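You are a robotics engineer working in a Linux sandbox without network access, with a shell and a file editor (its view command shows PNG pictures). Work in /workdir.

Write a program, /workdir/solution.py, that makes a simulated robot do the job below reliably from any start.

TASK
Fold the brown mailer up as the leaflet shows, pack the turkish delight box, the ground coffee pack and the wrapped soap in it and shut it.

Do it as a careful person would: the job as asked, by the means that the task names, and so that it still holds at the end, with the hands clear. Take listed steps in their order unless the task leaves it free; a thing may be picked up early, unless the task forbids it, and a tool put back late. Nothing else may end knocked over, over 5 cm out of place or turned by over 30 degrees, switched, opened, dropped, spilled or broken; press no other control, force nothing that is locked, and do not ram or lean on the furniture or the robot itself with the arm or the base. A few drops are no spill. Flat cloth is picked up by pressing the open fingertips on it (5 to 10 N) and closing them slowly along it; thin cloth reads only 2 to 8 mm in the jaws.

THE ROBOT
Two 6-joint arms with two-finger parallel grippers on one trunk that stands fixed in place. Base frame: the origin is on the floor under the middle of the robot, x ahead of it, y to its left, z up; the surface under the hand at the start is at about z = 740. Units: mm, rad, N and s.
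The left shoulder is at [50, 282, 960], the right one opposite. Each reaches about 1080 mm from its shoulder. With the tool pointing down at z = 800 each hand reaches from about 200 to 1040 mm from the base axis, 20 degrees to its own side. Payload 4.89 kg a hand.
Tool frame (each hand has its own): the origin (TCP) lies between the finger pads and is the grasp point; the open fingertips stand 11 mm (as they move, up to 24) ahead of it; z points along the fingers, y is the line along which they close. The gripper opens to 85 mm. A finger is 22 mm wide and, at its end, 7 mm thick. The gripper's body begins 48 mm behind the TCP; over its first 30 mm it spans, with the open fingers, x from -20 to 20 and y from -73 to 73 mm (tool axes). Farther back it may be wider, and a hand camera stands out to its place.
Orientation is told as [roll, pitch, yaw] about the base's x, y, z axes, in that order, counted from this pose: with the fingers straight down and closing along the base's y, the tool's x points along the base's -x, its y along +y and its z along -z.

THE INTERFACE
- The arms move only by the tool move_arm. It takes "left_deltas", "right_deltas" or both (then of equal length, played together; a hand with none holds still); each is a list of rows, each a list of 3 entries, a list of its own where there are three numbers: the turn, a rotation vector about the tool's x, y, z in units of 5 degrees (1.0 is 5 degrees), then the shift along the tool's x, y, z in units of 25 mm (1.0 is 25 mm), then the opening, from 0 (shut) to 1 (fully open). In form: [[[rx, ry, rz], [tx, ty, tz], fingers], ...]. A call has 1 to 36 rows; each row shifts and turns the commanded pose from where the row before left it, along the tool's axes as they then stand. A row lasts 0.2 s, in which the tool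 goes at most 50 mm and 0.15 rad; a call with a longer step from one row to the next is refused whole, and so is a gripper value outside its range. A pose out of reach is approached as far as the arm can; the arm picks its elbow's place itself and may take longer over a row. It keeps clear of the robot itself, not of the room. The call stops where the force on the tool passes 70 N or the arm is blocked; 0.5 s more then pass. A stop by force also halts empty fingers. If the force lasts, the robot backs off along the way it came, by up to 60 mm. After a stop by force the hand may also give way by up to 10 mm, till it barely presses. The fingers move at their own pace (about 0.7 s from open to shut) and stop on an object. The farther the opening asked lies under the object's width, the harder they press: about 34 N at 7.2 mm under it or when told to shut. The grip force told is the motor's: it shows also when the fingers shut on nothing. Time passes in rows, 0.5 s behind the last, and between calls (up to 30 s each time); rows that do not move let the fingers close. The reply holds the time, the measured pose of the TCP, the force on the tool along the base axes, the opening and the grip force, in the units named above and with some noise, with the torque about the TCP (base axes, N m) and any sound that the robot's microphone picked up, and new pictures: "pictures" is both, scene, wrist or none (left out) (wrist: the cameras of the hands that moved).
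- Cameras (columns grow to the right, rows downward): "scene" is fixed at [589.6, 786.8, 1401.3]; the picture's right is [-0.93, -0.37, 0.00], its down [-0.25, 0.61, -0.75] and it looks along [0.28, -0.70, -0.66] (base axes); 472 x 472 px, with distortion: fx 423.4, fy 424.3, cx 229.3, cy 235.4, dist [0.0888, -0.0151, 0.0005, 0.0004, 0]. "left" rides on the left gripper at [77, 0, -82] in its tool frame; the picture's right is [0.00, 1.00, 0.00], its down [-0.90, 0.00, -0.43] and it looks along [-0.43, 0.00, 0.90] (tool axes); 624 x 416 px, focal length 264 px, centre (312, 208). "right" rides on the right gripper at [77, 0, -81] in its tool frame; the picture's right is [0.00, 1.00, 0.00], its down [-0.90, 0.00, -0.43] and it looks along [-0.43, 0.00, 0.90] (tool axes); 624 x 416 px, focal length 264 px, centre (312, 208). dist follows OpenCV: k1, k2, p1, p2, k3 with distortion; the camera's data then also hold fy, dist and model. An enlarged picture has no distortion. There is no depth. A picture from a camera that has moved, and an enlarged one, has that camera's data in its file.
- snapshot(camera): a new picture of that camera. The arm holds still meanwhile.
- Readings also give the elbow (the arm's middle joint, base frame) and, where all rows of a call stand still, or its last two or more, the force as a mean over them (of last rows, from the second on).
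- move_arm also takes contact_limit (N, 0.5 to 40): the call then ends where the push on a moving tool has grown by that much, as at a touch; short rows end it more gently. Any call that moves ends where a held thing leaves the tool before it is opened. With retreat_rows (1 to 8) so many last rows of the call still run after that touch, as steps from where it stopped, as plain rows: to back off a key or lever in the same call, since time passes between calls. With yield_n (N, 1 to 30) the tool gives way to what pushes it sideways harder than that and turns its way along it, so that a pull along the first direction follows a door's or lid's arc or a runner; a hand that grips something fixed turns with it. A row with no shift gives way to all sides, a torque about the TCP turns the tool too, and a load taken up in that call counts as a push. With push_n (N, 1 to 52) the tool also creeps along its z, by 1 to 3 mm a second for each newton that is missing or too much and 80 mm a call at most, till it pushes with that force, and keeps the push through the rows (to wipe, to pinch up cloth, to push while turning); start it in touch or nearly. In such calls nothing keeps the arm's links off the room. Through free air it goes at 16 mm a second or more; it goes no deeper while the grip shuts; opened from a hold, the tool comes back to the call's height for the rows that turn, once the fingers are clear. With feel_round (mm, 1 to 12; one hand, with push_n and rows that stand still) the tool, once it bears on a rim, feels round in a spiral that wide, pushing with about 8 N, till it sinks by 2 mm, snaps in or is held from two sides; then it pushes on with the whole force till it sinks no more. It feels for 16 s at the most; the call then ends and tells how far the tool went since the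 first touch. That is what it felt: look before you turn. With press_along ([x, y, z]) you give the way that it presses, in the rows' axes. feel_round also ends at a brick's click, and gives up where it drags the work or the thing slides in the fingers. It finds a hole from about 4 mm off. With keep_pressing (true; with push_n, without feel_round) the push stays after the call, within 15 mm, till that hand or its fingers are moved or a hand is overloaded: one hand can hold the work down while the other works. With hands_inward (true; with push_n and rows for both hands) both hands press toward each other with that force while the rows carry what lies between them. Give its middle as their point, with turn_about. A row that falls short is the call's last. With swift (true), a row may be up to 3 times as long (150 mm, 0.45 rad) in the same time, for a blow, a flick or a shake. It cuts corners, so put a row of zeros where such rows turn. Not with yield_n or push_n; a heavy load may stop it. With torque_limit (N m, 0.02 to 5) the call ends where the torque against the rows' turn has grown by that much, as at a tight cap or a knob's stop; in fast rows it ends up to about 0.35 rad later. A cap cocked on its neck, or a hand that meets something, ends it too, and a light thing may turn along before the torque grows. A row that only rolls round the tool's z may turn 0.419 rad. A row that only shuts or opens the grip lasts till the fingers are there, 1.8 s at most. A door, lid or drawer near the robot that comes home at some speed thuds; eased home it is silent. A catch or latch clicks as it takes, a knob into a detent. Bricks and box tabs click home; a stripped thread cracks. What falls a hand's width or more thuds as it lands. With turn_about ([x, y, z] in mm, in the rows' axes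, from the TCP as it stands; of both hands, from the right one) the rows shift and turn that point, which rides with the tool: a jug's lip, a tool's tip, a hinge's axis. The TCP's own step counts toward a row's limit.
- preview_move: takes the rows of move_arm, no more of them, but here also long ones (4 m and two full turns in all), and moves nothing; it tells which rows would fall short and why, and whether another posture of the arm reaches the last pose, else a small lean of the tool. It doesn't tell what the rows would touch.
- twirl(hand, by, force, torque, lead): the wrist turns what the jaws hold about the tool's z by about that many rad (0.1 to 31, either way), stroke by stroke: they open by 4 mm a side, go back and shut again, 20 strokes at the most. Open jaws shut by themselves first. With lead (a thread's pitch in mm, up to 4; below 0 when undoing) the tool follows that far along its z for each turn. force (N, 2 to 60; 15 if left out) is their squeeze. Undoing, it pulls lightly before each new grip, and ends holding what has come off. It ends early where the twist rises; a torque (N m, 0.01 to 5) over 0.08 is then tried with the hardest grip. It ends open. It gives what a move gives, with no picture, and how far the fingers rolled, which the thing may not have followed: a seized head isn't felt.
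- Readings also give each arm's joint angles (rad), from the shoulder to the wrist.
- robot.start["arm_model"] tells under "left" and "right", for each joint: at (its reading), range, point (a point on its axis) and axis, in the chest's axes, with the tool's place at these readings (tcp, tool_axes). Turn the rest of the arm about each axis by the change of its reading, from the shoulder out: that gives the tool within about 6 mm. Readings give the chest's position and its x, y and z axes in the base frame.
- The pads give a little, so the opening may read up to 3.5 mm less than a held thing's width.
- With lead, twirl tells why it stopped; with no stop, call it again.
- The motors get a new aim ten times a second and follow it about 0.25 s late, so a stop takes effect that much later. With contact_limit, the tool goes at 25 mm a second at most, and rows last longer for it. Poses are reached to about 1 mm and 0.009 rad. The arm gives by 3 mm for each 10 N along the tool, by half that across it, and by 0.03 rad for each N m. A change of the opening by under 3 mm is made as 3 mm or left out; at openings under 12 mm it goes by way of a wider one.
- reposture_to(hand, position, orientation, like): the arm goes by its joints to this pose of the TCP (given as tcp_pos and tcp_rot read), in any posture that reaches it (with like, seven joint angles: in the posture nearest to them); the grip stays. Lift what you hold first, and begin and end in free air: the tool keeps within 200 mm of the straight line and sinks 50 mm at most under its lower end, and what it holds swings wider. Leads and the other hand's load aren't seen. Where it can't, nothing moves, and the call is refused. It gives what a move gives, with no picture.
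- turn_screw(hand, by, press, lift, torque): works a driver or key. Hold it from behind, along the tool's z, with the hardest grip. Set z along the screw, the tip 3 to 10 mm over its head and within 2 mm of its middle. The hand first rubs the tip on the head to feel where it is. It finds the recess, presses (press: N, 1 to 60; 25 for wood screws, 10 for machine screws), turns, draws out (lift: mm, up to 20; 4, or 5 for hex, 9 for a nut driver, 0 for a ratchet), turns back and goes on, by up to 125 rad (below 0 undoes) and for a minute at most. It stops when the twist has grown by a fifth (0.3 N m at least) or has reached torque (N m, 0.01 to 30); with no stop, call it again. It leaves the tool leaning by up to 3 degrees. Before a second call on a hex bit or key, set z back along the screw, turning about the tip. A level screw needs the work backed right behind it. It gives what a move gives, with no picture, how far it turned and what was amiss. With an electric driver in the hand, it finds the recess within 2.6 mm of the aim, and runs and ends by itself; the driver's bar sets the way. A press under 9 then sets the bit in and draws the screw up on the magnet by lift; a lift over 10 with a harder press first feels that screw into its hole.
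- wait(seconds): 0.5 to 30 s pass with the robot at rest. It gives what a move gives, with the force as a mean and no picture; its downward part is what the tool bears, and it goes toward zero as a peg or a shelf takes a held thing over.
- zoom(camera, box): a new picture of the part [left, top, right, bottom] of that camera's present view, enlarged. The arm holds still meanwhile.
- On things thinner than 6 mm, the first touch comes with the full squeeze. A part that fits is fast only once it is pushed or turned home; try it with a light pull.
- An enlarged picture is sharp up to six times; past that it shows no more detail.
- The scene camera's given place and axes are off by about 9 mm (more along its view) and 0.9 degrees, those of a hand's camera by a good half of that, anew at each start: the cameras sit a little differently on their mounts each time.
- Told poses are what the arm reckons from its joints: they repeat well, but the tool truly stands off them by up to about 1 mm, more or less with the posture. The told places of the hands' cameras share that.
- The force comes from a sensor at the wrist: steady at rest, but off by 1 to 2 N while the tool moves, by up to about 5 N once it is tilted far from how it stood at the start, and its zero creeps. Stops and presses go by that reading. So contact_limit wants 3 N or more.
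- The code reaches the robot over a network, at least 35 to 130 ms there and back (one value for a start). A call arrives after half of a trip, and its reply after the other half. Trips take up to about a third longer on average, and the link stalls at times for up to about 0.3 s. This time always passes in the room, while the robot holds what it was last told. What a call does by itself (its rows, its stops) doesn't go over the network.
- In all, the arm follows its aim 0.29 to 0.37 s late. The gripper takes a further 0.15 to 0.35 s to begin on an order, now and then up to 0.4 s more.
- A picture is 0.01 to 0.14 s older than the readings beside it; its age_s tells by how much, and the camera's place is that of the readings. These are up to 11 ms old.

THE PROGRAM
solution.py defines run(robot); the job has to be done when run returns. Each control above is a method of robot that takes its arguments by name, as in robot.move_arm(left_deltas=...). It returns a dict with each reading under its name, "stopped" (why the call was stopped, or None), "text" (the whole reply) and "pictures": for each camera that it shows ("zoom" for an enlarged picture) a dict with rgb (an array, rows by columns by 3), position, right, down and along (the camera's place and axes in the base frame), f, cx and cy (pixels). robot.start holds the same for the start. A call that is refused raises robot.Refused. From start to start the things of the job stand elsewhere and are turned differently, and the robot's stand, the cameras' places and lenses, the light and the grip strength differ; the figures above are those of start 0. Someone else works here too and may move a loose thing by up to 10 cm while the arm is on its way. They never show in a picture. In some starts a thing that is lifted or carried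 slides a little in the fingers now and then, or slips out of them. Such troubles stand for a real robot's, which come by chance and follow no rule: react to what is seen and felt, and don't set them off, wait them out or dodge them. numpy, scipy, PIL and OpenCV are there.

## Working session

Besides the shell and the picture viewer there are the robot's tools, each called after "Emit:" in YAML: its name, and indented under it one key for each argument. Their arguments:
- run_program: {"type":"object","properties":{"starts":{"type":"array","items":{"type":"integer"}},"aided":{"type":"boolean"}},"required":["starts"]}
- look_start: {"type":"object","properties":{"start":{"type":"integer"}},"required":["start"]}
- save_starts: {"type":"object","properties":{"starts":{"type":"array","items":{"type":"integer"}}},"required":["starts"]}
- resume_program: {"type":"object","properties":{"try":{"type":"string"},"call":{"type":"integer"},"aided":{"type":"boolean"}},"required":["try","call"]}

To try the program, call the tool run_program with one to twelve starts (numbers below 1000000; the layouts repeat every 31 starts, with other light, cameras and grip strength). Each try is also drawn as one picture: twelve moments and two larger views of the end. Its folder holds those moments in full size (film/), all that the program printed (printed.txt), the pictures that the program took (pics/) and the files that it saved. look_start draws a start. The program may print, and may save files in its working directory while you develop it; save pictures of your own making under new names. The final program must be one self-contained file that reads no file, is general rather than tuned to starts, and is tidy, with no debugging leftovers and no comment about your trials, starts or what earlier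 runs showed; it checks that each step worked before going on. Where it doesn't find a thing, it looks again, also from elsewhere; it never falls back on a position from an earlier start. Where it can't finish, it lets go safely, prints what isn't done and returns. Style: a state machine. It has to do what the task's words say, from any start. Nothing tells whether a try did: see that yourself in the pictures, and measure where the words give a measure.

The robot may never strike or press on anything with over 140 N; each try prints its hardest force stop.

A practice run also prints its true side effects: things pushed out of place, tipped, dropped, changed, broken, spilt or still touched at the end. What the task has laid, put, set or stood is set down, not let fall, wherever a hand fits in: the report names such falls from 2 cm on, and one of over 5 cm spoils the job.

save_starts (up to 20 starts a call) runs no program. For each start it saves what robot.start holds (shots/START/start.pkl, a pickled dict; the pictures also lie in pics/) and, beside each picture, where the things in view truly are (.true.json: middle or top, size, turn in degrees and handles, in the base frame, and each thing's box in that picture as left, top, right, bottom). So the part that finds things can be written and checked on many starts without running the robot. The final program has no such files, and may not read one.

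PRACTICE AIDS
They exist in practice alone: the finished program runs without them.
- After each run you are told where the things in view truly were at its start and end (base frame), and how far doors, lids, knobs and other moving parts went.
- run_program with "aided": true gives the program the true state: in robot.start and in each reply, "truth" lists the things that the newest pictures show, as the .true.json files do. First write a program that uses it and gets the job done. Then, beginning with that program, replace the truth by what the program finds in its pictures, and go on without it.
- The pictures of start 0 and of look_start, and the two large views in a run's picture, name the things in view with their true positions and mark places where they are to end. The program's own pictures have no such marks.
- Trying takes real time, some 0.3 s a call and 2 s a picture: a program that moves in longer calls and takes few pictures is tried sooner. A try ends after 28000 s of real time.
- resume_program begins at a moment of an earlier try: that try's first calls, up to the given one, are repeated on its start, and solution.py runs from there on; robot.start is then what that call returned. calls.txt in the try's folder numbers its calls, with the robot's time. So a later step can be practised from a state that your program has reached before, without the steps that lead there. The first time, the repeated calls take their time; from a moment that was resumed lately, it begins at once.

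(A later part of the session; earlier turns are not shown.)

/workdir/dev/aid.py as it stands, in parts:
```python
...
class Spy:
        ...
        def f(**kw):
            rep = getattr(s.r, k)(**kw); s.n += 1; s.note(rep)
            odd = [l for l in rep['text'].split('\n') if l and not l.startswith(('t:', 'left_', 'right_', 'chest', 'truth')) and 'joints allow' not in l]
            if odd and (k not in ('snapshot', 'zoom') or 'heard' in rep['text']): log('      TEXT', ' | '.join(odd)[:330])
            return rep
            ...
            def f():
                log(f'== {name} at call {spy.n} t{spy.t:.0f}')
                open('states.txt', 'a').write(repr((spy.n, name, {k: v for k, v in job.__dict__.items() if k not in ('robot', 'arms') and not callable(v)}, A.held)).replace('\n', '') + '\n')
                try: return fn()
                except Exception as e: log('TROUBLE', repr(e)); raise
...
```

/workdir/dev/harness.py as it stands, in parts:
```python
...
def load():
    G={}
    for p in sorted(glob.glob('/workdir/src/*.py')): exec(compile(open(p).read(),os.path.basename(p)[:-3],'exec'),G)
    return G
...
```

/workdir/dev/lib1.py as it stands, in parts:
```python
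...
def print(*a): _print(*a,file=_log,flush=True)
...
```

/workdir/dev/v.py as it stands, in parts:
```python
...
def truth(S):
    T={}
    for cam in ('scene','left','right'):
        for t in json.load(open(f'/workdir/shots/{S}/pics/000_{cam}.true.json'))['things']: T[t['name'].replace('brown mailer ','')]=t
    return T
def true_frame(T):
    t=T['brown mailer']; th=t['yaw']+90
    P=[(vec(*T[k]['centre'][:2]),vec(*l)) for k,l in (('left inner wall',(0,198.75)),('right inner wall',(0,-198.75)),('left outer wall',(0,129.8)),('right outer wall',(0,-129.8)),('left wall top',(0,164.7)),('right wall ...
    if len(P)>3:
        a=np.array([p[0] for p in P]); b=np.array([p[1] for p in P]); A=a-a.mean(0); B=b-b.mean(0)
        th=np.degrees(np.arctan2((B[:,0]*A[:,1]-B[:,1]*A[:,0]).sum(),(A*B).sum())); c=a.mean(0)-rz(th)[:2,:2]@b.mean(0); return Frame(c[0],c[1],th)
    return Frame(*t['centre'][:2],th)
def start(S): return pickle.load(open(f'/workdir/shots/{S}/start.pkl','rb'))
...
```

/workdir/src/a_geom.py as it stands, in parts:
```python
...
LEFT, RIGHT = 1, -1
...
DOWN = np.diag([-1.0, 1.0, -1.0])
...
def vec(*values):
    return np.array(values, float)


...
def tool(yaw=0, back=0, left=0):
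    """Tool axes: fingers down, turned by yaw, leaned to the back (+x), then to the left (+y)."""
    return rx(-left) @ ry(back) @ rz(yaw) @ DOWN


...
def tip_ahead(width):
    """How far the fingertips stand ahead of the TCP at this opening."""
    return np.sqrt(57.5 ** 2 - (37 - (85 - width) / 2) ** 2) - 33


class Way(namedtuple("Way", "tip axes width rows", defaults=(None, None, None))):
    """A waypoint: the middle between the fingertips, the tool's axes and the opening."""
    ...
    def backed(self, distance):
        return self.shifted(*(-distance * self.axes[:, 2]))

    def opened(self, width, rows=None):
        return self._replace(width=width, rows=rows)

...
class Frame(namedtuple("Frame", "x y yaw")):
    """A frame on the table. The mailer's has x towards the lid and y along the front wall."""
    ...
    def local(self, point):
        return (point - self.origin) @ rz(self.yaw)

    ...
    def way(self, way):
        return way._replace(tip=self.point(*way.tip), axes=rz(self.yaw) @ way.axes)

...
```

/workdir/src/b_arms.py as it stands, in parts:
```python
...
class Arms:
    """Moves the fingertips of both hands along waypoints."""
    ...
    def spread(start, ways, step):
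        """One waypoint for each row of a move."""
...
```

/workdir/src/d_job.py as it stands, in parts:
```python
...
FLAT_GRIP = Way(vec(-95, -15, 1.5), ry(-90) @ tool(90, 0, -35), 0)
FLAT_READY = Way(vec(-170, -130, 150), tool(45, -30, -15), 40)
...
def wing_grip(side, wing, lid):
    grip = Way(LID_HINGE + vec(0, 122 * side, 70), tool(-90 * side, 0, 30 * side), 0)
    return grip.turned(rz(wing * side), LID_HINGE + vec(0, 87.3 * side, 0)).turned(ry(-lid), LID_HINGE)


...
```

```bash
cd /workdir; cat > dev/kin.py <<'E'
"""IK by continuation on the told arm model."""
import pickle,numpy as np,cv2
from scipy.spatial.transform import Rotation as Ro
M=pickle.load(open('/workdir/shots/0/start.pkl','rb'))['arm_model']; J=[0,1,3,4,5,6]
class Arm:
    def __init__(s,h):
        m=M[h]; s.q0=np.array(m['at'])[J]; s.P=np.array(m['point'])[J]+(0,0,960); s.A=np.array(m['axis'])[J]; s.A/=np.linalg.norm(s.A,axis=1)[:,None]
        s.rng=np.array(m['range'])[J]; s.tcp=np.array(m['tcp'])+(0,0,960); s.R=np.array(m['tool_axes']).T; s.q=s.q0.copy()
    def fk(s,q):
        R=np.eye(3); t=np.zeros(3); P=[];A=[]
        for p,a,d in zip(s.P,s.A,q-s.q0):
            P.append(R@p+t); A.append(R@a); r=cv2.Rodrigues(a*d)[0]; t=t+R@(p-r@p); R=R@r
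        return R@s.tcp+t,R@s.R,np.array(P),np.array(A)
    def to(s,p,R):
        for _ in range(60):
            x,X,P,A=s.fk(s.q); e=np.r_[(p-x)/300,cv2.Rodrigues(R@X.T)[0].ravel()]
            if np.abs(e).max()<2e-3: break
            Jm=np.vstack([np.cross(A,x-P).T/300,A.T]); d=Jm.T@np.linalg.solve(Jm@Jm.T+1e-3*np.eye(6),e); s.q=s.q+d*min(1,0.2/np.abs(d).max())
        s.pts=P; return np.abs(e).max()
    def margins(s): return np.degrees(np.minimum(s.q-s.rng[:,0],s.rng[:,1]-s.q))
E
cat > /tmp/e.py <<'E'
exec(open('/workdir/dev/v.py').read()); exec(open('/workdir/src/d_job.py').read()); exec(open('/workdir/dev/kin.py').read())
def trace(h,box,ways,last=99):
    a=Arm(h); start=Way(a.tcp-vec(0,0,11),DOWN,85); W=[box.way(w) for w in ways]
    for w in Arms.spread(start,W[:1],44): a.to(w.tip-w.axes[:,2]*tip_ahead(w.width),w.axes)
    for i,w in enumerate(Arms.spread(W[0],W[1:],44)[:last]):
        a.to(w.tip-w.axes[:,2]*tip_ahead(w.width),w.axes); print(i+1,box.local(w.tip).round(),np.degrees(a.q).round(),'m',a.margins().min().round(),'E',a.pts[2].round(),'P4',a.pts[3].round(),'P5',a.pts[4].round(),'W',a.pts[5].round())
r=FLAT_GRIP.opened(40)
trace('right',Frame(635,222,-8),[FLAT_READY,r.backed(75),r.backed(45)])
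print(); l=wing_grip(LEFT,88,45)
trace('left',Frame(644,204,-1),[l.opened(24),l.opened(24).backed(55),Way(vec(-80,190,170),tool(0,-30,15),24)],5)
E
python3 /tmp/e.py | sed 's/\. / /g; s/  */ /g; s/\.\]/]/g'; python3 - <<'E'
exec(open('/workdir/dev/v.py').read())
L=set()
for S in range(31):
    T=truth(S); t=T.get('cream goods tray'); f=true_frame(T)
    if t: print(S,[int(x) for x in t['centre'][:2]],int(t['yaw']),'b',int(f.x),int(f.y),int(f.yaw),end=' | ')
E
```

```text
1 [-169 -124 138] [ 52 28 111 171 113 7] m 53.0 E [ 181 -257 1334] P4 [ 338 -59 1034] P5 [ 238 20 1034] W [ 352 100 1007]
2 [-168 -118 125] [ 53 32 111 178 117 1] m 53.0 E [ 190 -233 1319] P4 [ 328 -47 1002] P5 [ 226 28 1002] W [342 107 986]
3 [-167 -112 113] [ 55 37 111 186 122 -6] m 48.0 E [ 200 -207 1300] P4 [319 -37 968] P5 [215 36 968] W [334 113 963]
4 [-165 -106 100] [ 56 42 110 195 126 -13] m 44.0 E [ 211 -181 1277] P4 [312 -28 931] P5 [207 43 931] W [326 117 939]
5 [-164 -100 88] [ 57 47 109 204 129 -22] m 41.0 E [ 221 -155 1250] P4 [308 -20 893] P5 [200 49 893] W [320 121 914]
6 [-163 -94 76] [ 58 52 107 213 131 -32] m 39.0 E [ 232 -131 1220] P4 [305 -13 853] P5 [197 54 853] W [316 122 889]
7 [-162 -88 63] [ 59 58 104 223 131 -42] m 39.0 E [ 242 -110 1186] P4 [305 -6 814] P5 [197 60 814] W [313 123 864]
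8 [-161 -82 51] [ 59 63 101 232 131 -52] m 39.0 E [ 252 -93 1152] P4 [308 -2 775] P5 [199 65 775] W [312 122 839]
9 [-160 -76 39] [ 58 68 98 240 130 -63] m 33.0 E [ 262 -81 1118] P4 [313 1 738] P5 [205 68 738] W [313 121 813]
10 [-159 -70 26] [ 58 73 94 247 127 -73] m 26.0 E [ 272 -74 1085] P4 [320 1 704] P5 [213 70 704] W [315 118 789]
11 [-158 -64 14] [ 56 77 91 253 123 -82] m 20.0 E [ 283 -71 1054] P4 [329 -1 671] P5 [223 69 671] W [319 115 765]
12 [-156 -58 2] [ 55 81 87 258 118 -90] m 15.0 E [ 295 -72 1025] P4 [340 -7 642] P5 [236 66 641] W [325 112 742]
13 [-132 -41 2] [ 54 82 83 255 117 -90] m 18.0 E [ 305 -78 1020] P4 [365 4 642] P5 [263 80 641] W [352 125 742]

1 [-39 89 97] [ -3 58 138 270 85 -3] m 3.0 E [ 419 434 1187] P4 [316 428 809] P5 [324 301 809] W [446 299 880]
2 [-66 89 104] [ -4 58 142 275 84 -3] m -2.0 E [ 420 438 1185] P4 [288 429 816] P5 [297 302 816] W [419 300 887]
3 [-68 106 115] [ -9 48 147 262 78 -3] m 11.0 E [ 374 462 1243] P4 [274 446 864] P5 [294 321 864] W [424 321 918]
4 [-70 123 126] [-14 36 150 245 73 -5] m 14.0 E [ 307 473 1302] P4 [265 463 912] P5 [295 339 912] W [432 343 948]
5 [-73 140 137] [-18 23 150 224 69 -8] m 14.0 E [ 223 465 1350] P4 [263 478 960] P5 [302 357 960] W [442 365 977]
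0 [770, -165] -90 b 773 206 8 | 1 [770, -115] -90 b 710 271 14 | 2 [866, -65] -92 b 783 304 14 | 3 [870, -65] -90 b 801 314 -7 | 4 [804, -139] 3 b 753 233 -12 | 5 [749, -177] -85 b 689 270 1 | 6 [714, -209] 88 b 750 210 39 | 7 [748, -176] 9 b 745 204 32 | 8 [770, -165] -90 b 779 209 21 | 9 [812, -156] -98 b 764 306 14 | 10 [782, -224] -7 b 760 156 29 | 11 [770, -215] -90 b 735 216 -6 | 12 [770, -165] -90 b 791 238 0 | 13 [770, -165] -90 b 709 238 21 | 14 [770, -165] -90 b 770 300 -1 | 15 [770, -165] -90 b 751 225 35 | 16 [770, -165] -90 b 771 211 -7 | 17 [770, -165] -90 b 755 217 14 | 19 [718, -101] -93 b 734 331 30 | 20 [784, -234] -82 b 756 173 14 | 22 [770, -165] -90 b 742 226 7 | 23 [820, -165] -90 b 737 239 14 | 24 [770, -215] -90 b 780 277 19 | 26 [770, -215] -90 b 792 246 23 | 27 [735, -159] 4 b 715 269 20 | 28 [770, -65] -90 b 754 305 1 | 29 [770, -162] -89 b 706 209 29 | 30 [733, -198] -91 b 726 171 8 | 
```

```bash
cd /workdir && wc -l src/* && cat src/a_geom.py src/b_arms.py
```

```text
  120 src/a_geom.py
  129 src/b_arms.py
  145 src/c1_model.py
   57 src/c2_view.py
  122 src/c3_find.py
  272 src/d_job.py
  404 src/e_states.py
 1249 total
import re
from collections import namedtuple
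from enum import Enum

import cv2
import numpy as np
from scipy import ndimage
from scipy.optimize import minimize
from scipy.spatial.transform import Rotation

TABLE = 740.0
LEFT, RIGHT = 1, -1
HAND = {LEFT: "left", RIGHT: "right"}
DOWN = np.diag([-1.0, 1.0, -1.0])


# ---------------------------------------------------------------- geometry

def vec(*values):
    return np.array(values, float)


def sin(degrees):
    return np.sin(np.radians(degrees))


def cos(degrees):
    return np.cos(np.radians(degrees))


def about(axis, degrees):
    return cv2.Rodrigues(np.radians(degrees) * vec(*axis))[0]


def rx(degrees):
    return about((1, 0, 0), degrees)


def ry(degrees):
    return about((0, 1, 0), degrees)


def rz(degrees):
    return about((0, 0, 1), degrees)


def tool(yaw=0, back=0, left=0):
    """Tool axes: fingers down, turned by yaw, leaned to the back (+x), then to the left (+y)."""
    return rx(-left) @ ry(back) @ rz(yaw) @ DOWN


def ramp(value, knots, levels):
    return float(np.interp(value, knots, levels))


def tip_ahead(width):
    """How far the fingertips stand ahead of the TCP at this opening."""
    return np.sqrt(57.5 ** 2 - (37 - (85 - width) / 2) ** 2) - 33


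class Way(namedtuple("Way", "tip axes width rows", defaults=(None, None, None))):
    """A waypoint: the middle between the fingertips, the tool's axes and the opening."""

    def shifted(self, *offset):
        return self._replace(tip=self.tip + vec(*offset), rows=None)

    def backed(self, distance):
        return self.shifted(*(-distance * self.axes[:, 2]))

    def opened(self, width, rows=None):
        return self._replace(width=width, rows=rows)

    def turned(self, turn, pivot):
        return Way(pivot + turn @ (self.tip - pivot), turn @ self.axes, self.width)


def touching(point, normal, axes, width=0):
    """The waypoint at which the shut fingertips just touch a face at this point."""
    corner = vec(11, 7 + width / 2, 0) * np.clip(-axes.T @ normal / 0.15, -1, 1)
    return Way(point - axes @ corner, axes, width)


class Frame(namedtuple("Frame", "x y yaw")):
    """A frame on the table. The mailer's has x towards the lid and y along the front wall."""

    @property
    def origin(self):
        return vec(self.x, self.y, TABLE)

    def point(self, *local):
        return self.origin + rz(self.yaw) @ vec(*local)

    def points(self, local):
        return self.origin + local @ rz(self.yaw).T

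    def local(self, point):
        return (point - self.origin) @ rz(self.yaw)

    def child(self, x, y, yaw=0):
        return Frame(*self.point(x, y, 0)[:2], self.yaw + yaw)

    def distance(self, other):
        return np.linalg.norm(self.origin - other.origin)

    def near(self, other, distance, turn):
        return self.distance(other) < distance and abs(self.yaw - other.yaw) < turn

    def way(self, way):
        return way._replace(tip=self.point(*way.tip), axes=rz(self.yaw) @ way.axes)

    def local_way(self, way):
        return Way(self.local(way.tip), rz(-self.yaw) @ way.axes, way.width)


ROOM = Frame(0.0, 0.0, 0.0)


class Trouble(Exception):
    """A step did not work."""


# ---------------------------------------------------------------- arms

Hold = namedtuple("Hold", "name least")


class Arms:
    """Moves the fingertips of both hands along waypoints."""

    def __init__(self, robot):
        self.robot = robot
        self.reply = robot.start
        self.aim = {}
        for side in HAND:
            self.aim[side] = self.measured(side, 0 if self.grip(side) > 5 else min(85, self.width(side)))
        self.held = {}
        self.heard = ""

    def reading(self, side, name):
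        return self.reply[f"{HAND[side]}_{name}"]

    def width(self, side):
        return self.reading(side, "grip_width")

    def grip(self, side):
        return self.reading(side, "finger_force")

    def force(self, side):
        return vec(*self.reading(side, "wrist_force"))

    def measured(self, side, width=None):
        width = self.aim[side].width if width is None else width
        axes = Rotation.from_euler("xyz", self.reading(side, "tcp_rot")).as_matrix() @ DOWN
        return Way(vec(*self.reading(side, "tcp_pos")) + axes[:, 2] * tip_ahead(width), axes, width)

    def where(self, side, frame=ROOM):
        return frame.local_way(self.aim[side])

    @staticmethod
    def spread(start, ways, step):
        """One waypoint for each row of a move."""
        rows = []
        for way in ways:
            turn = Rotation.from_matrix(start.axes.T @ way.axes).as_rotvec()
            shift = way.tip - start.tip
            count = way.rows or int(np.ceil(max(1, np.linalg.norm(shift) / step - 0.01, np.linalg.norm(turn) / 0.14,
                                                abs(way.width - start.width) / 30)))
            for share in np.arange(1, count + 1) / count:
                rows.append(Way(start.tip + share * shift, start.axes @ Rotation.from_rotvec(share * turn).as_matrix(),
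                                start.width + share * (way.width - start.width)))
            start = way
        return rows

    @staticmethod
    def deltas(start, rows):
        out = []
        for row in rows:
            turn = Rotation.from_matrix(start.axes.T @ row.axes).as_rotvec()
            shift = row.tip - row.axes[:, 2] * tip_ahead(row.width) - start.tip + start.axes[:, 2] * tip_ahead(start.width)
            out.append([(np.degrees(turn) / 5).tolist(), (start.axes.T @ shift / 25).tolist(), float(np.clip(row.width / 85, 0, 1))])
            start = row
        return out

    def go(self, frame, paths, step=44, **options):
        """Runs the paths {side: waypoints} together. Tells whether a touch ended them."""
        rows = {side: self.spread(self.aim[side], [frame.way(way) for way in ways], step) for side, ways in paths.items()}
        count = max(map(len, rows.values()))
        rows = {side: path + path[-1:] * (count - len(path)) for side, path in rows.items()}
        done = 0
        while done < count:
            chunk = {side: path[done:done + 36] for side, path in rows.items()}
            deltas = {f"{HAND[side]}_deltas": self.deltas(self.aim[side], path) for side, path in chunk.items()}
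            self.reply = self.robot.move_arm(**deltas, **options)
            self.heard += self.reply["text"]
            self.aim.update({side: path[-1] for side, path in chunk.items()})
            why, short = self.reply["stopped"], "out of reach" in self.reply["text"]
            found = re.search(r"stopped in row (\d+)", why or "")
            row = int(found.group(1)) if found else 36
            if why or short:
                for side in HAND if why else chunk:
                    self.aim[side] = self.measured(side, chunk[side][:row][-1].width if side in chunk else None)
            self.check_holds()
            done += row
            if why and "held thing left" in why:
                if done >= count:
                    self.go(ROOM, {side: [ROOM.local_way(path[-1])] for side, path in rows.items()})
            elif why and "contact_limit" in options:
                return True
            elif why or short:
                raise Trouble(why or "a pose is out of reach")
        return False

    def settle(self, frame, paths):
        """A move that ends in free air, where the reckoned pose is pulled towards the measured one."""
        self.go(frame, {side: ways + ways[-1:] for side, ways in paths.items()})
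        for side in paths:
            self.aim[side] = self.spread(self.measured(side), [self.aim[side]._replace(rows=3)], 1)[0]

    def take(self, side, name, least, most):
        """Notes that a hand holds a thing, if the jaws stand at its width."""
        if not (least <= self.width(side) <= most and self.grip(side) > 3):
            raise Trouble(f"the {HAND[side]} hand missed the {name}")
        self.held[side] = Hold(name, least)

    def holds(self, side, name):
        return side in self.held and self.held[side].name == name

    def check_holds(self):
        for side, hold in list(self.held.items()):
            if self.width(side) < hold.least or self.grip(side) < 3:
                del self.held[side]
                raise Trouble(f"the {hold.name} slipped out of the {HAND[side]} hand")

    def press(self, side, force):
        """Presses straight down with the fingertips and keeps pressing, with no sideways strain."""
        options = dict(push_n=force, keep_pressing=True, press_along=(self.aim[side].axes.T @ vec(0, 0, -1)).tolist())
        self.go(ROOM, {side: [self.where(side)._replace(rows=6)]}, **options)
        strain = self.force(side) * vec(1, 1, 0)
        if np.linalg.norm(strain) > 0.15 * force:
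            eased = self.where(side).shifted(*(0.3 * strain))
            self.go(ROOM, {side: [eased._replace(rows=2), eased._replace(rows=2)]}, **options)
        if self.force(side)[2] < 0.6 * force:
            raise Trouble("the fingertips do not bear on the card")

    def unpress(self, side, height=35):
        lifted = self.where(side).shifted(0, 0, height)
        self.go(ROOM, {side: [lifted._replace(rows=3), lifted]})
        self.aim[side] = self.measured(side)
```

```bash
cd /workdir && cat src/d_job.py
```

```text
# ---------------------------------------------------------------- the moves, in the mailer's frame

FRONT, BACK = -1, 1
EAR = {FRONT: "front ear", BACK: "back ear"}
LID_HINGE = vec(61.5, 0, 64.5)
FLAT_GRIP = Way(vec(-95, -15, 1.5), ry(-90) @ tool(90, 0, -35), 0)
FLAT_READY = Way(vec(-170, -130, 150), tool(45, -30, -15), 40)
CURL = ((26, 26, 50, 0, 7), (40, 40, 48, 0, 7), (60, 60, 45, 0, 7), (78, 80, 42, 0, 7),
        (90, 105, 40, 20, 7), (90, 130, 36, 50, 7), (90, 155, 32, 64, 4), (90, 172, 30, 62, 0))
Berth = namedtuple("Berth", "x y roll pitch")
BERTHS = {DELIGHT: Berth(4, 50, 15, 0), COFFEE: Berth(28, -30, -8, -3), SOAP: Berth(-21, -29, -5, 7)}


def parked(side):
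    return Way(vec(-50, 200 * side, 175), tool(0, -10, 25 * side), 85)


def lookout(side):
    return Way(vec(-38, 70 * side, 225), tool(0, -10, 12 * side), 85)


def wall_grip(side):
    return Way(vec(-61.5, 42 * side, 27), tool(-90 * side, 0, 28 * side), 0)


def wing_grip(side, wing, lid):
    grip = Way(LID_HINGE + vec(0, 122 * side, 70), tool(-90 * side, 0, 30 * side), 0)
    return grip.turned(rz(wing * side), LID_HINGE + vec(0, 87.3 * side, 0)).turned(ry(-lid), LID_HINGE)


def wall_push(end, angle, radius, y, axes):
    """The fingertips on the outer face of the front or the back wall."""
    along, normal = vec(end * cos(angle), 0, sin(angle)), vec(end * sin(angle), 0, -cos(angle))
    return touching(vec(end * 61.5, y, 1.5) + radius * along + 1.5 * normal, normal, axes)


def inner_face(side, outer, inner):
    """The point that is pushed on the inner wall, by the directions of the outer and the inner wall."""
    top = min(outer + 90, inner)
    y, z = (vec(98.2, 1.5) + 63.2 * vec(cos(outer), sin(outer)) + 6.6 * vec(cos(top), sin(top))
            + 46 * vec(cos(inner), sin(inner)) + 1.5 * vec(sin(inner), -cos(inner)))
    return vec(0, y * side, z)


def curl(side, outer, inner, lean, width, pad):
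    """The inner finger on the inner wall, with so much of the finger between its pad and the wall."""
    axes = tool(0, -15, lean * side)
    return Way(inner_face(side, outer, inner) + side * axes[:, 1] * (width / 2 + pad), axes, width)


def straddle(lid, tuck, on_lid, on_tuck, wider=0):
    """One fingertip on the lid and one on the tuck flap, so far from the crease between them."""
    back = LID_HINGE + ry(-lid) @ vec(1.5, -5, 118.9 - on_lid)
    front = LID_HINGE + ry(-lid) @ (vec(0, -5, 118.9) + ry(-tuck) @ vec(1.5, 0, on_tuck))
    turn = ry(np.degrees(np.arctan2(front[2] - back[2], back[0] - front[0])))
    return Way((back + front) / 2 + turn @ vec(wider / 2, 9, 5), turn @ tool(90, 0, -32), np.linalg.norm(back - front) + wider)


class Moves:
    """What the hands do to the mailer, which stands in the frame `box`."""

    def __init__(self, robot):
        self.arms = Arms(robot)
        self.box = None

    def go(self, paths, **options):
        return self.arms.go(self.box, paths, **options)

    def settle(self, paths):
        self.arms.settle(self.box, paths)

    def here(self, side):
        return self.arms.where(side, self.box)

    def park(self, *sides):
        paths = {side: [parked(side)] for side in sides if np.linalg.norm(self.here(side).tip - parked(side).tip) > 12}
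        if paths:
            self.settle(paths)

    def pinch(self, side, name, way, opening):
        """Takes a panel between the pads, and the mailer lines up with them."""
        ready = way.opened(opening)
        self.settle({side: [ready.backed(75), ready.backed(45)]})
        if self.go({side: [ready]}, step=5, contact_limit=12):
            raise Trouble(f"the fingers met something on their way to the {name}")
        self.go({side: [way.opened(8, 4), way.opened(0), way.opened(0, 2)]})
        self.arms.take(side, name, 1.2, 5)

    def let_go(self, side):
        if self.arms.held.pop(side, None):
            way = self.here(side).opened(36, 2)
            self.go({side: [way, way.opened(36).backed(60), way.shifted(0, 110 * side, 110)]})
        self.park(side)

    def drag(self, goal):
        """Slides the blank with two fingertips, which slip: it lags a little, and turns only as it travels."""
        down = Way(vec(15, 0, -2), tool(0, -10), 85)
        travel = self.box.distance(goal)
        turn = np.clip(goal.yaw - self.box.yaw, -0.14 * travel, 0.14 * travel)
        shift = self.box.local(goal.point(*FLAT_GRIP.tip)) - FLAT_GRIP.turned(rz(turn), down.tip).tip
        end = down.turned(rz(2.4 * turn), down.tip).shifted(*(shift * (1.17 + 5 / np.linalg.norm(shift))))
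        self.go({LEFT: [down.shifted(0, 0, 35), down.shifted(0, 0, 10), down._replace(rows=2)]})
        self.go({LEFT: [end._replace(rows=int(np.linalg.norm(shift) / 9) + 2), end.shifted(0, 0, 12), end.shifted(0, 0, 22), end.shifted(0, 0, 60)]})
        self.box = self.box.child(*shift[:2], turn)

    def slide(self, side, goal):
        """Brings the held mailer to another place."""
        if not self.box.near(goal, 6, 1.5):
            grip, self.box = self.here(side), goal
            self.go({side: [grip]}, step=12)

    def bend_back_wall(self):
        """Lifts the base by the front wall while the left hand pins the back wall down."""
        def swing(angles):
            self.go({RIGHT: [grip.turned(ry(angle), vec(61.5, 0, 1.5)) for angle in angles]})
        grip = self.here(RIGHT)
        pin = touching(vec(108, 55, 3), vec(0, 0, 1), tool(-90, 18, 10))
        self.go({LEFT: [pin.shifted(0, 0, 80), pin.shifted(0, 0, 8), pin.shifted(0, 0, -3.5)._replace(rows=3)]})
        swing([*range(7, 85, 7), *range(77, 34, -7)])
        self.go({LEFT: [pin.shifted(0, 0, 25), pin.shifted(0, 170, 60)]})
        swing(range(28, -1, -7))

    def flatten(self, side, end, y, axes):
        """Presses a wall over as far as it goes, so that it springs back to upright."""
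        low = wall_push(end, 160, 54, y, axes)
        for height in (11, 7, 3):
            low = low._replace(tip=vec(*low.tip[:2], height))
            self.go({side: [low._replace(rows=4), low._replace(rows=10)]})
            if self.box.local(self.arms.measured(side).tip)[2] < 22:
                break
        self.go({side: [wall_push(end, 140, 56, y, axes)._replace(rows=3)]})

    def push_back_wall(self):
        def arc(angle, radius=120, y=118):
            axes = tool(0, ramp(angle, (30, 90), (-15, 8)), ramp(y, (10, 118), (8, ramp(angle, (90, 135), (60, 30)))))
            return wall_push(BACK, angle, radius, y, axes)
        inward = [arc(135, 120, 60), arc(138, 105, 10), arc(140, 56, 10)]
        self.go({LEFT: [Way(vec(30, 215, 140), arc(17).axes, 0), arc(17).shifted(-30, 50, 50), arc(17).shifted(-10, 45, 0), arc(17)]})
        self.go({LEFT: [arc(angle) for angle in range(27, 136, 9)] + inward})
        self.flatten(LEFT, BACK, 10, inward[-1].axes)
        self.go({LEFT: inward[1::-1] + [arc(angle) for angle in range(135, 89, -15)] + [arc(90).shifted(0, 90, 0)]})

    def hold_side_down(self):
        way = touching(vec(8, 196, 4), vec(0, 0, 1), tool(-90, 0, 20))._replace(width=70)
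        self.go({LEFT: [way.shifted(0, 0, 70), way.shifted(0, 0, 12), way._replace(rows=2)]})
        self.arms.press(LEFT, 32)

    def bend_front_wall(self):
        grip = self.here(RIGHT)
        swing = [grip.turned(ry(angle), vec(-61.5, 0, 1.5)) for angle in [*range(8, 105, 8), *range(96, 55, -8)]]
        self.go({RIGHT: swing})
        del self.arms.held[RIGHT]
        self.go({RIGHT: [swing[-1].opened(30, 2), swing[-1].opened(30).backed(55)]})

    def push_front_wall(self):
        def arc(angle):
            return wall_push(FRONT, angle, ramp(angle, (90, 140), (48, 56)), -25, tool(90, ramp(angle, (60, 140), (-60, -16)), -22))
        self.go({RIGHT: [arc(25).backed(30), arc(35)] + [arc(angle) for angle in range(50, 141, 10)]})
        self.flatten(RIGHT, FRONT, -25, arc(140).axes)
        self.go({RIGHT: [arc(angle) for angle in range(125, 79, -15)] + [arc(80).shifted(-10, 0, 60)]})

    def push_ear(self, side, end):
        def arc(angle):
            along, normal = vec(-end * sin(angle), side * cos(angle), 0), vec(end * cos(angle), side * sin(angle), 0)
            if end == BACK:
                height, axes = 20, tool(0, ramp(angle, (20, 70), (0, -14)), 53 * side)
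            else:
                height, axes = 28, tool(0, ramp(angle, (90, 160), (-15, -4)), side * ramp(angle, (90, 160), (25, 10)))
            way = touching(vec(end * 61.5, 95 * side, 0) + 41 * along + 1.5 * normal, normal, axes)
            return way._replace(tip=vec(*way.tip[:2], height))
        start = arc(0).shifted(58 * end, -6 * side, 0)
        self.go({side: [start.backed(85), start]})
        self.go({side: [arc(angle) for angle in range(0, 166, 15)] + [arc(165)._replace(rows=2)]})
        self.go({side: [arc(150).backed(5), arc(140).backed(40), arc(135).backed(150)]})

    def right_back_wall(self, side):
        """Pushes the back wall upright by the lid's wing, or its ear would stand too high for the side to roll over it."""
        def arc(angle):
            return wall_push(BACK, angle, 120, 118 * side, tool(0, -4, 52 * side))
        self.go({side: [Way(vec(30, 215 * side, 150), arc(68).axes, 0), arc(68).shifted(0, 70 * side, 10), arc(68),
                        arc(95)._replace(rows=6), arc(95)._replace(rows=2), arc(90), arc(88).shifted(0, 90 * side, 0)]})

    def curl_side(self, side):
        """The other hand tips the mailer so that a finger gets under the side, lifts it and curls it over the ears."""
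        grip = self.here(-side)
        tilted = [grip.turned(rx(angle * side), vec(0, -99 * side, 0)) for angle in (7, 14)]
        under = Way(vec(0, 205 * side, 36), tool(0, -15, 50 * side), 0)
        self.go({-side: tilted, side: [under.shifted(0, 60 * side, 60), under.shifted(0, 45 * side, 4)]})
        self.go({side: [under]})
        self.go({-side: [tilted[0], grip], side: [curl(side, *CURL[0])]})
        self.go({side: [curl(side, *stage) for stage in CURL[1:]]}, step=20)

    def catch_side(self, side):
        """Takes a curled side that has sprung open between the fingers again."""
        outside = Way(vec(0, 150 * side, 65), tool(0, -15, 55 * side), 85)
        self.go({side: [outside.backed(70).shifted(0, 0, 30), outside.backed(40), outside]})
        self.go({side: [outside.shifted(0, -73 * side, 0), curl(side, *CURL[-1])]}, step=10)

    def lock_side(self, side):
        """Squeezes the inner wall to the outer one. The inner finger rises, so that the tabs ride over the floor."""
        def clamp(inner):
            lean = ramp(inner, (195, 243, 270), (30, -6, 2))
            axes, point = tool(0, -15, lean * side), inner_face(side, 90, inner)
            point[2] = max(point[2], ramp(inner, (243, 270), (24, 26)))
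            width = (100 - abs(point[1])) / cos(lean)
            return Way(point + side * axes[:, 1] * width / 2, axes, width, 2)
        for angles in ((185, 200, 215, 225, 235, 243), (250, 257), (263, 270)):
            self.go({side: [clamp(inner) for inner in angles]})

    def seat_side(self, side):
        """While the fingers hold the two walls together, the palm presses on their top till the tabs are in their slots."""
        over = Way(vec(38, 95 * side, 29), tool(0, -45), 15)
        for _ in range(3):
            self.go({side: [over]}, step=10)
            self.go({side: [over.opened(0, 1), over.opened(0, 3)]})
            thickness = self.arms.width(side)
            if thickness < 14:
                self.go({side: [over.opened(8, 2), over.opened(8).shifted(0, 0, -29)]}, step=2, contact_limit=39)
            if "click" in self.arms.heard:
                break
        free = self.here(side).shifted(0, 0, 5).opened(30)
        self.go({side: [free._replace(rows=3), free.backed(40), free.backed(60).shifted(0, 0, 50), free.shifted(-60, 90 * side, 110)]})
        if not 6 < thickness < 14:
            raise Trouble(f"the {HAND[side]} inner wall does not lie against the outer one")

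    def push_tuck(self):
        def arc(angle):
            turn = ry(3 - angle)
            point = LID_HINGE + ry(3) @ vec(0, -68, 118.9) + turn @ vec(1.5, 0, 44)
            return touching(point, turn @ vec(1, 0, 0), tool(0, ramp(angle, (0, 120), (8, -12)), 20))
        start = arc(0).shifted(25, 0, 0)
        self.go({LEFT: [Way(vec(0, 150, 280), start.axes, 0), start.shifted(0, 0, 55), start]})
        self.go({LEFT: [arc(angle) for angle in range(0, 121, 12)], RIGHT: [wing_grip(RIGHT, 8, -3)]})
        self.go({LEFT: [arc(angle) for angle in range(105, 59, -15)] + [arc(60).shifted(-10, 0, 35), arc(60).shifted(-10, 190, 35)]})

    def enter_wings(self, wings):
        """Both hands turn the wings in, from these angles, and tip the lid till the wings are between the side walls."""
        self.go({side: [wing_grip(side, angle, -3) for angle in np.linspace(wings[side], 96, 13)] for side in HAND})
        self.go({side: [wing_grip(side, 96, angle) for angle in range(0, 46, 5)] for side in HAND})

    def leave_wing(self, side):
        last = wing_grip(side, 88, 45)
        del self.arms.held[side]
        self.go({side: [last, last.opened(24, 2), last.opened(24).backed(55), Way(vec(-80, 190 * side, 170), tool(0, -30, 15 * side), 24)]})

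    def take_lid(self, lid, tuck):
        """The right hand straddles the lid and the tuck flap, so that the lid cannot spring back and draw the wings out."""
        first = straddle(lid, tuck, 22, 37, 20)
        self.settle({RIGHT: [first.shifted(-10, -130, 45), first.shifted(0, 0, 35), first.shifted(0, 0, 14)]})
        self.go({RIGHT: [first, straddle(min(lid + 1, 54), tuck + 4, 22, 37)]}, step=10)

    def press_lid(self, tucked):
        """With the left hand behind the box, the right bends the tuck flap in and brings the lid down."""
        def push(lid, slope, width):
            back = LID_HINGE + ry(-lid) @ vec(1.5, -5, 71)
            return Way(back + ry(slope) @ vec(-width / 2, 9, 5), ry(slope) @ tool(90, 0, -32), width)
        stop = Way(vec(72.5, 15, 36), tool(0, 28, 20), 85)
        self.go({LEFT: [Way(vec(50, 200, 90), stop.axes, 85), stop.shifted(14, 150, 10), stop.shifted(12, 0, 3), stop]})
        paths = ([straddle(47, 75, 24, 37), straddle(54, 80, 32, 36)],
                 [straddle(54, 95, 42, 34), straddle(54, 105, 46, 33), straddle(54, 118, 48, 32)],
                 [straddle(62, 117, 48, 32), straddle(70, 108, 48, 32)],
                 [push(70, -12, 62), push(71, -5, 75), push(74, 2, 75), push(93, 2, 75)])
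        if tucked:
            self.settle({RIGHT: [push(55, 2, 75)]})
            paths = [paths[-1][-1:]]
        for path in paths:
            if self.go({RIGHT: path}, step=5, contact_limit=18):
                break
        end = self.here(RIGHT)
        self.go({RIGHT: [end.shifted(-5, 0, 50), end.shifted(0, -150, 120)],
                 LEFT: [stop.shifted(12, 0, 5), stop.shifted(14, 150, 10), Way(vec(50, 200, 90), stop.axes, 85)]})
```

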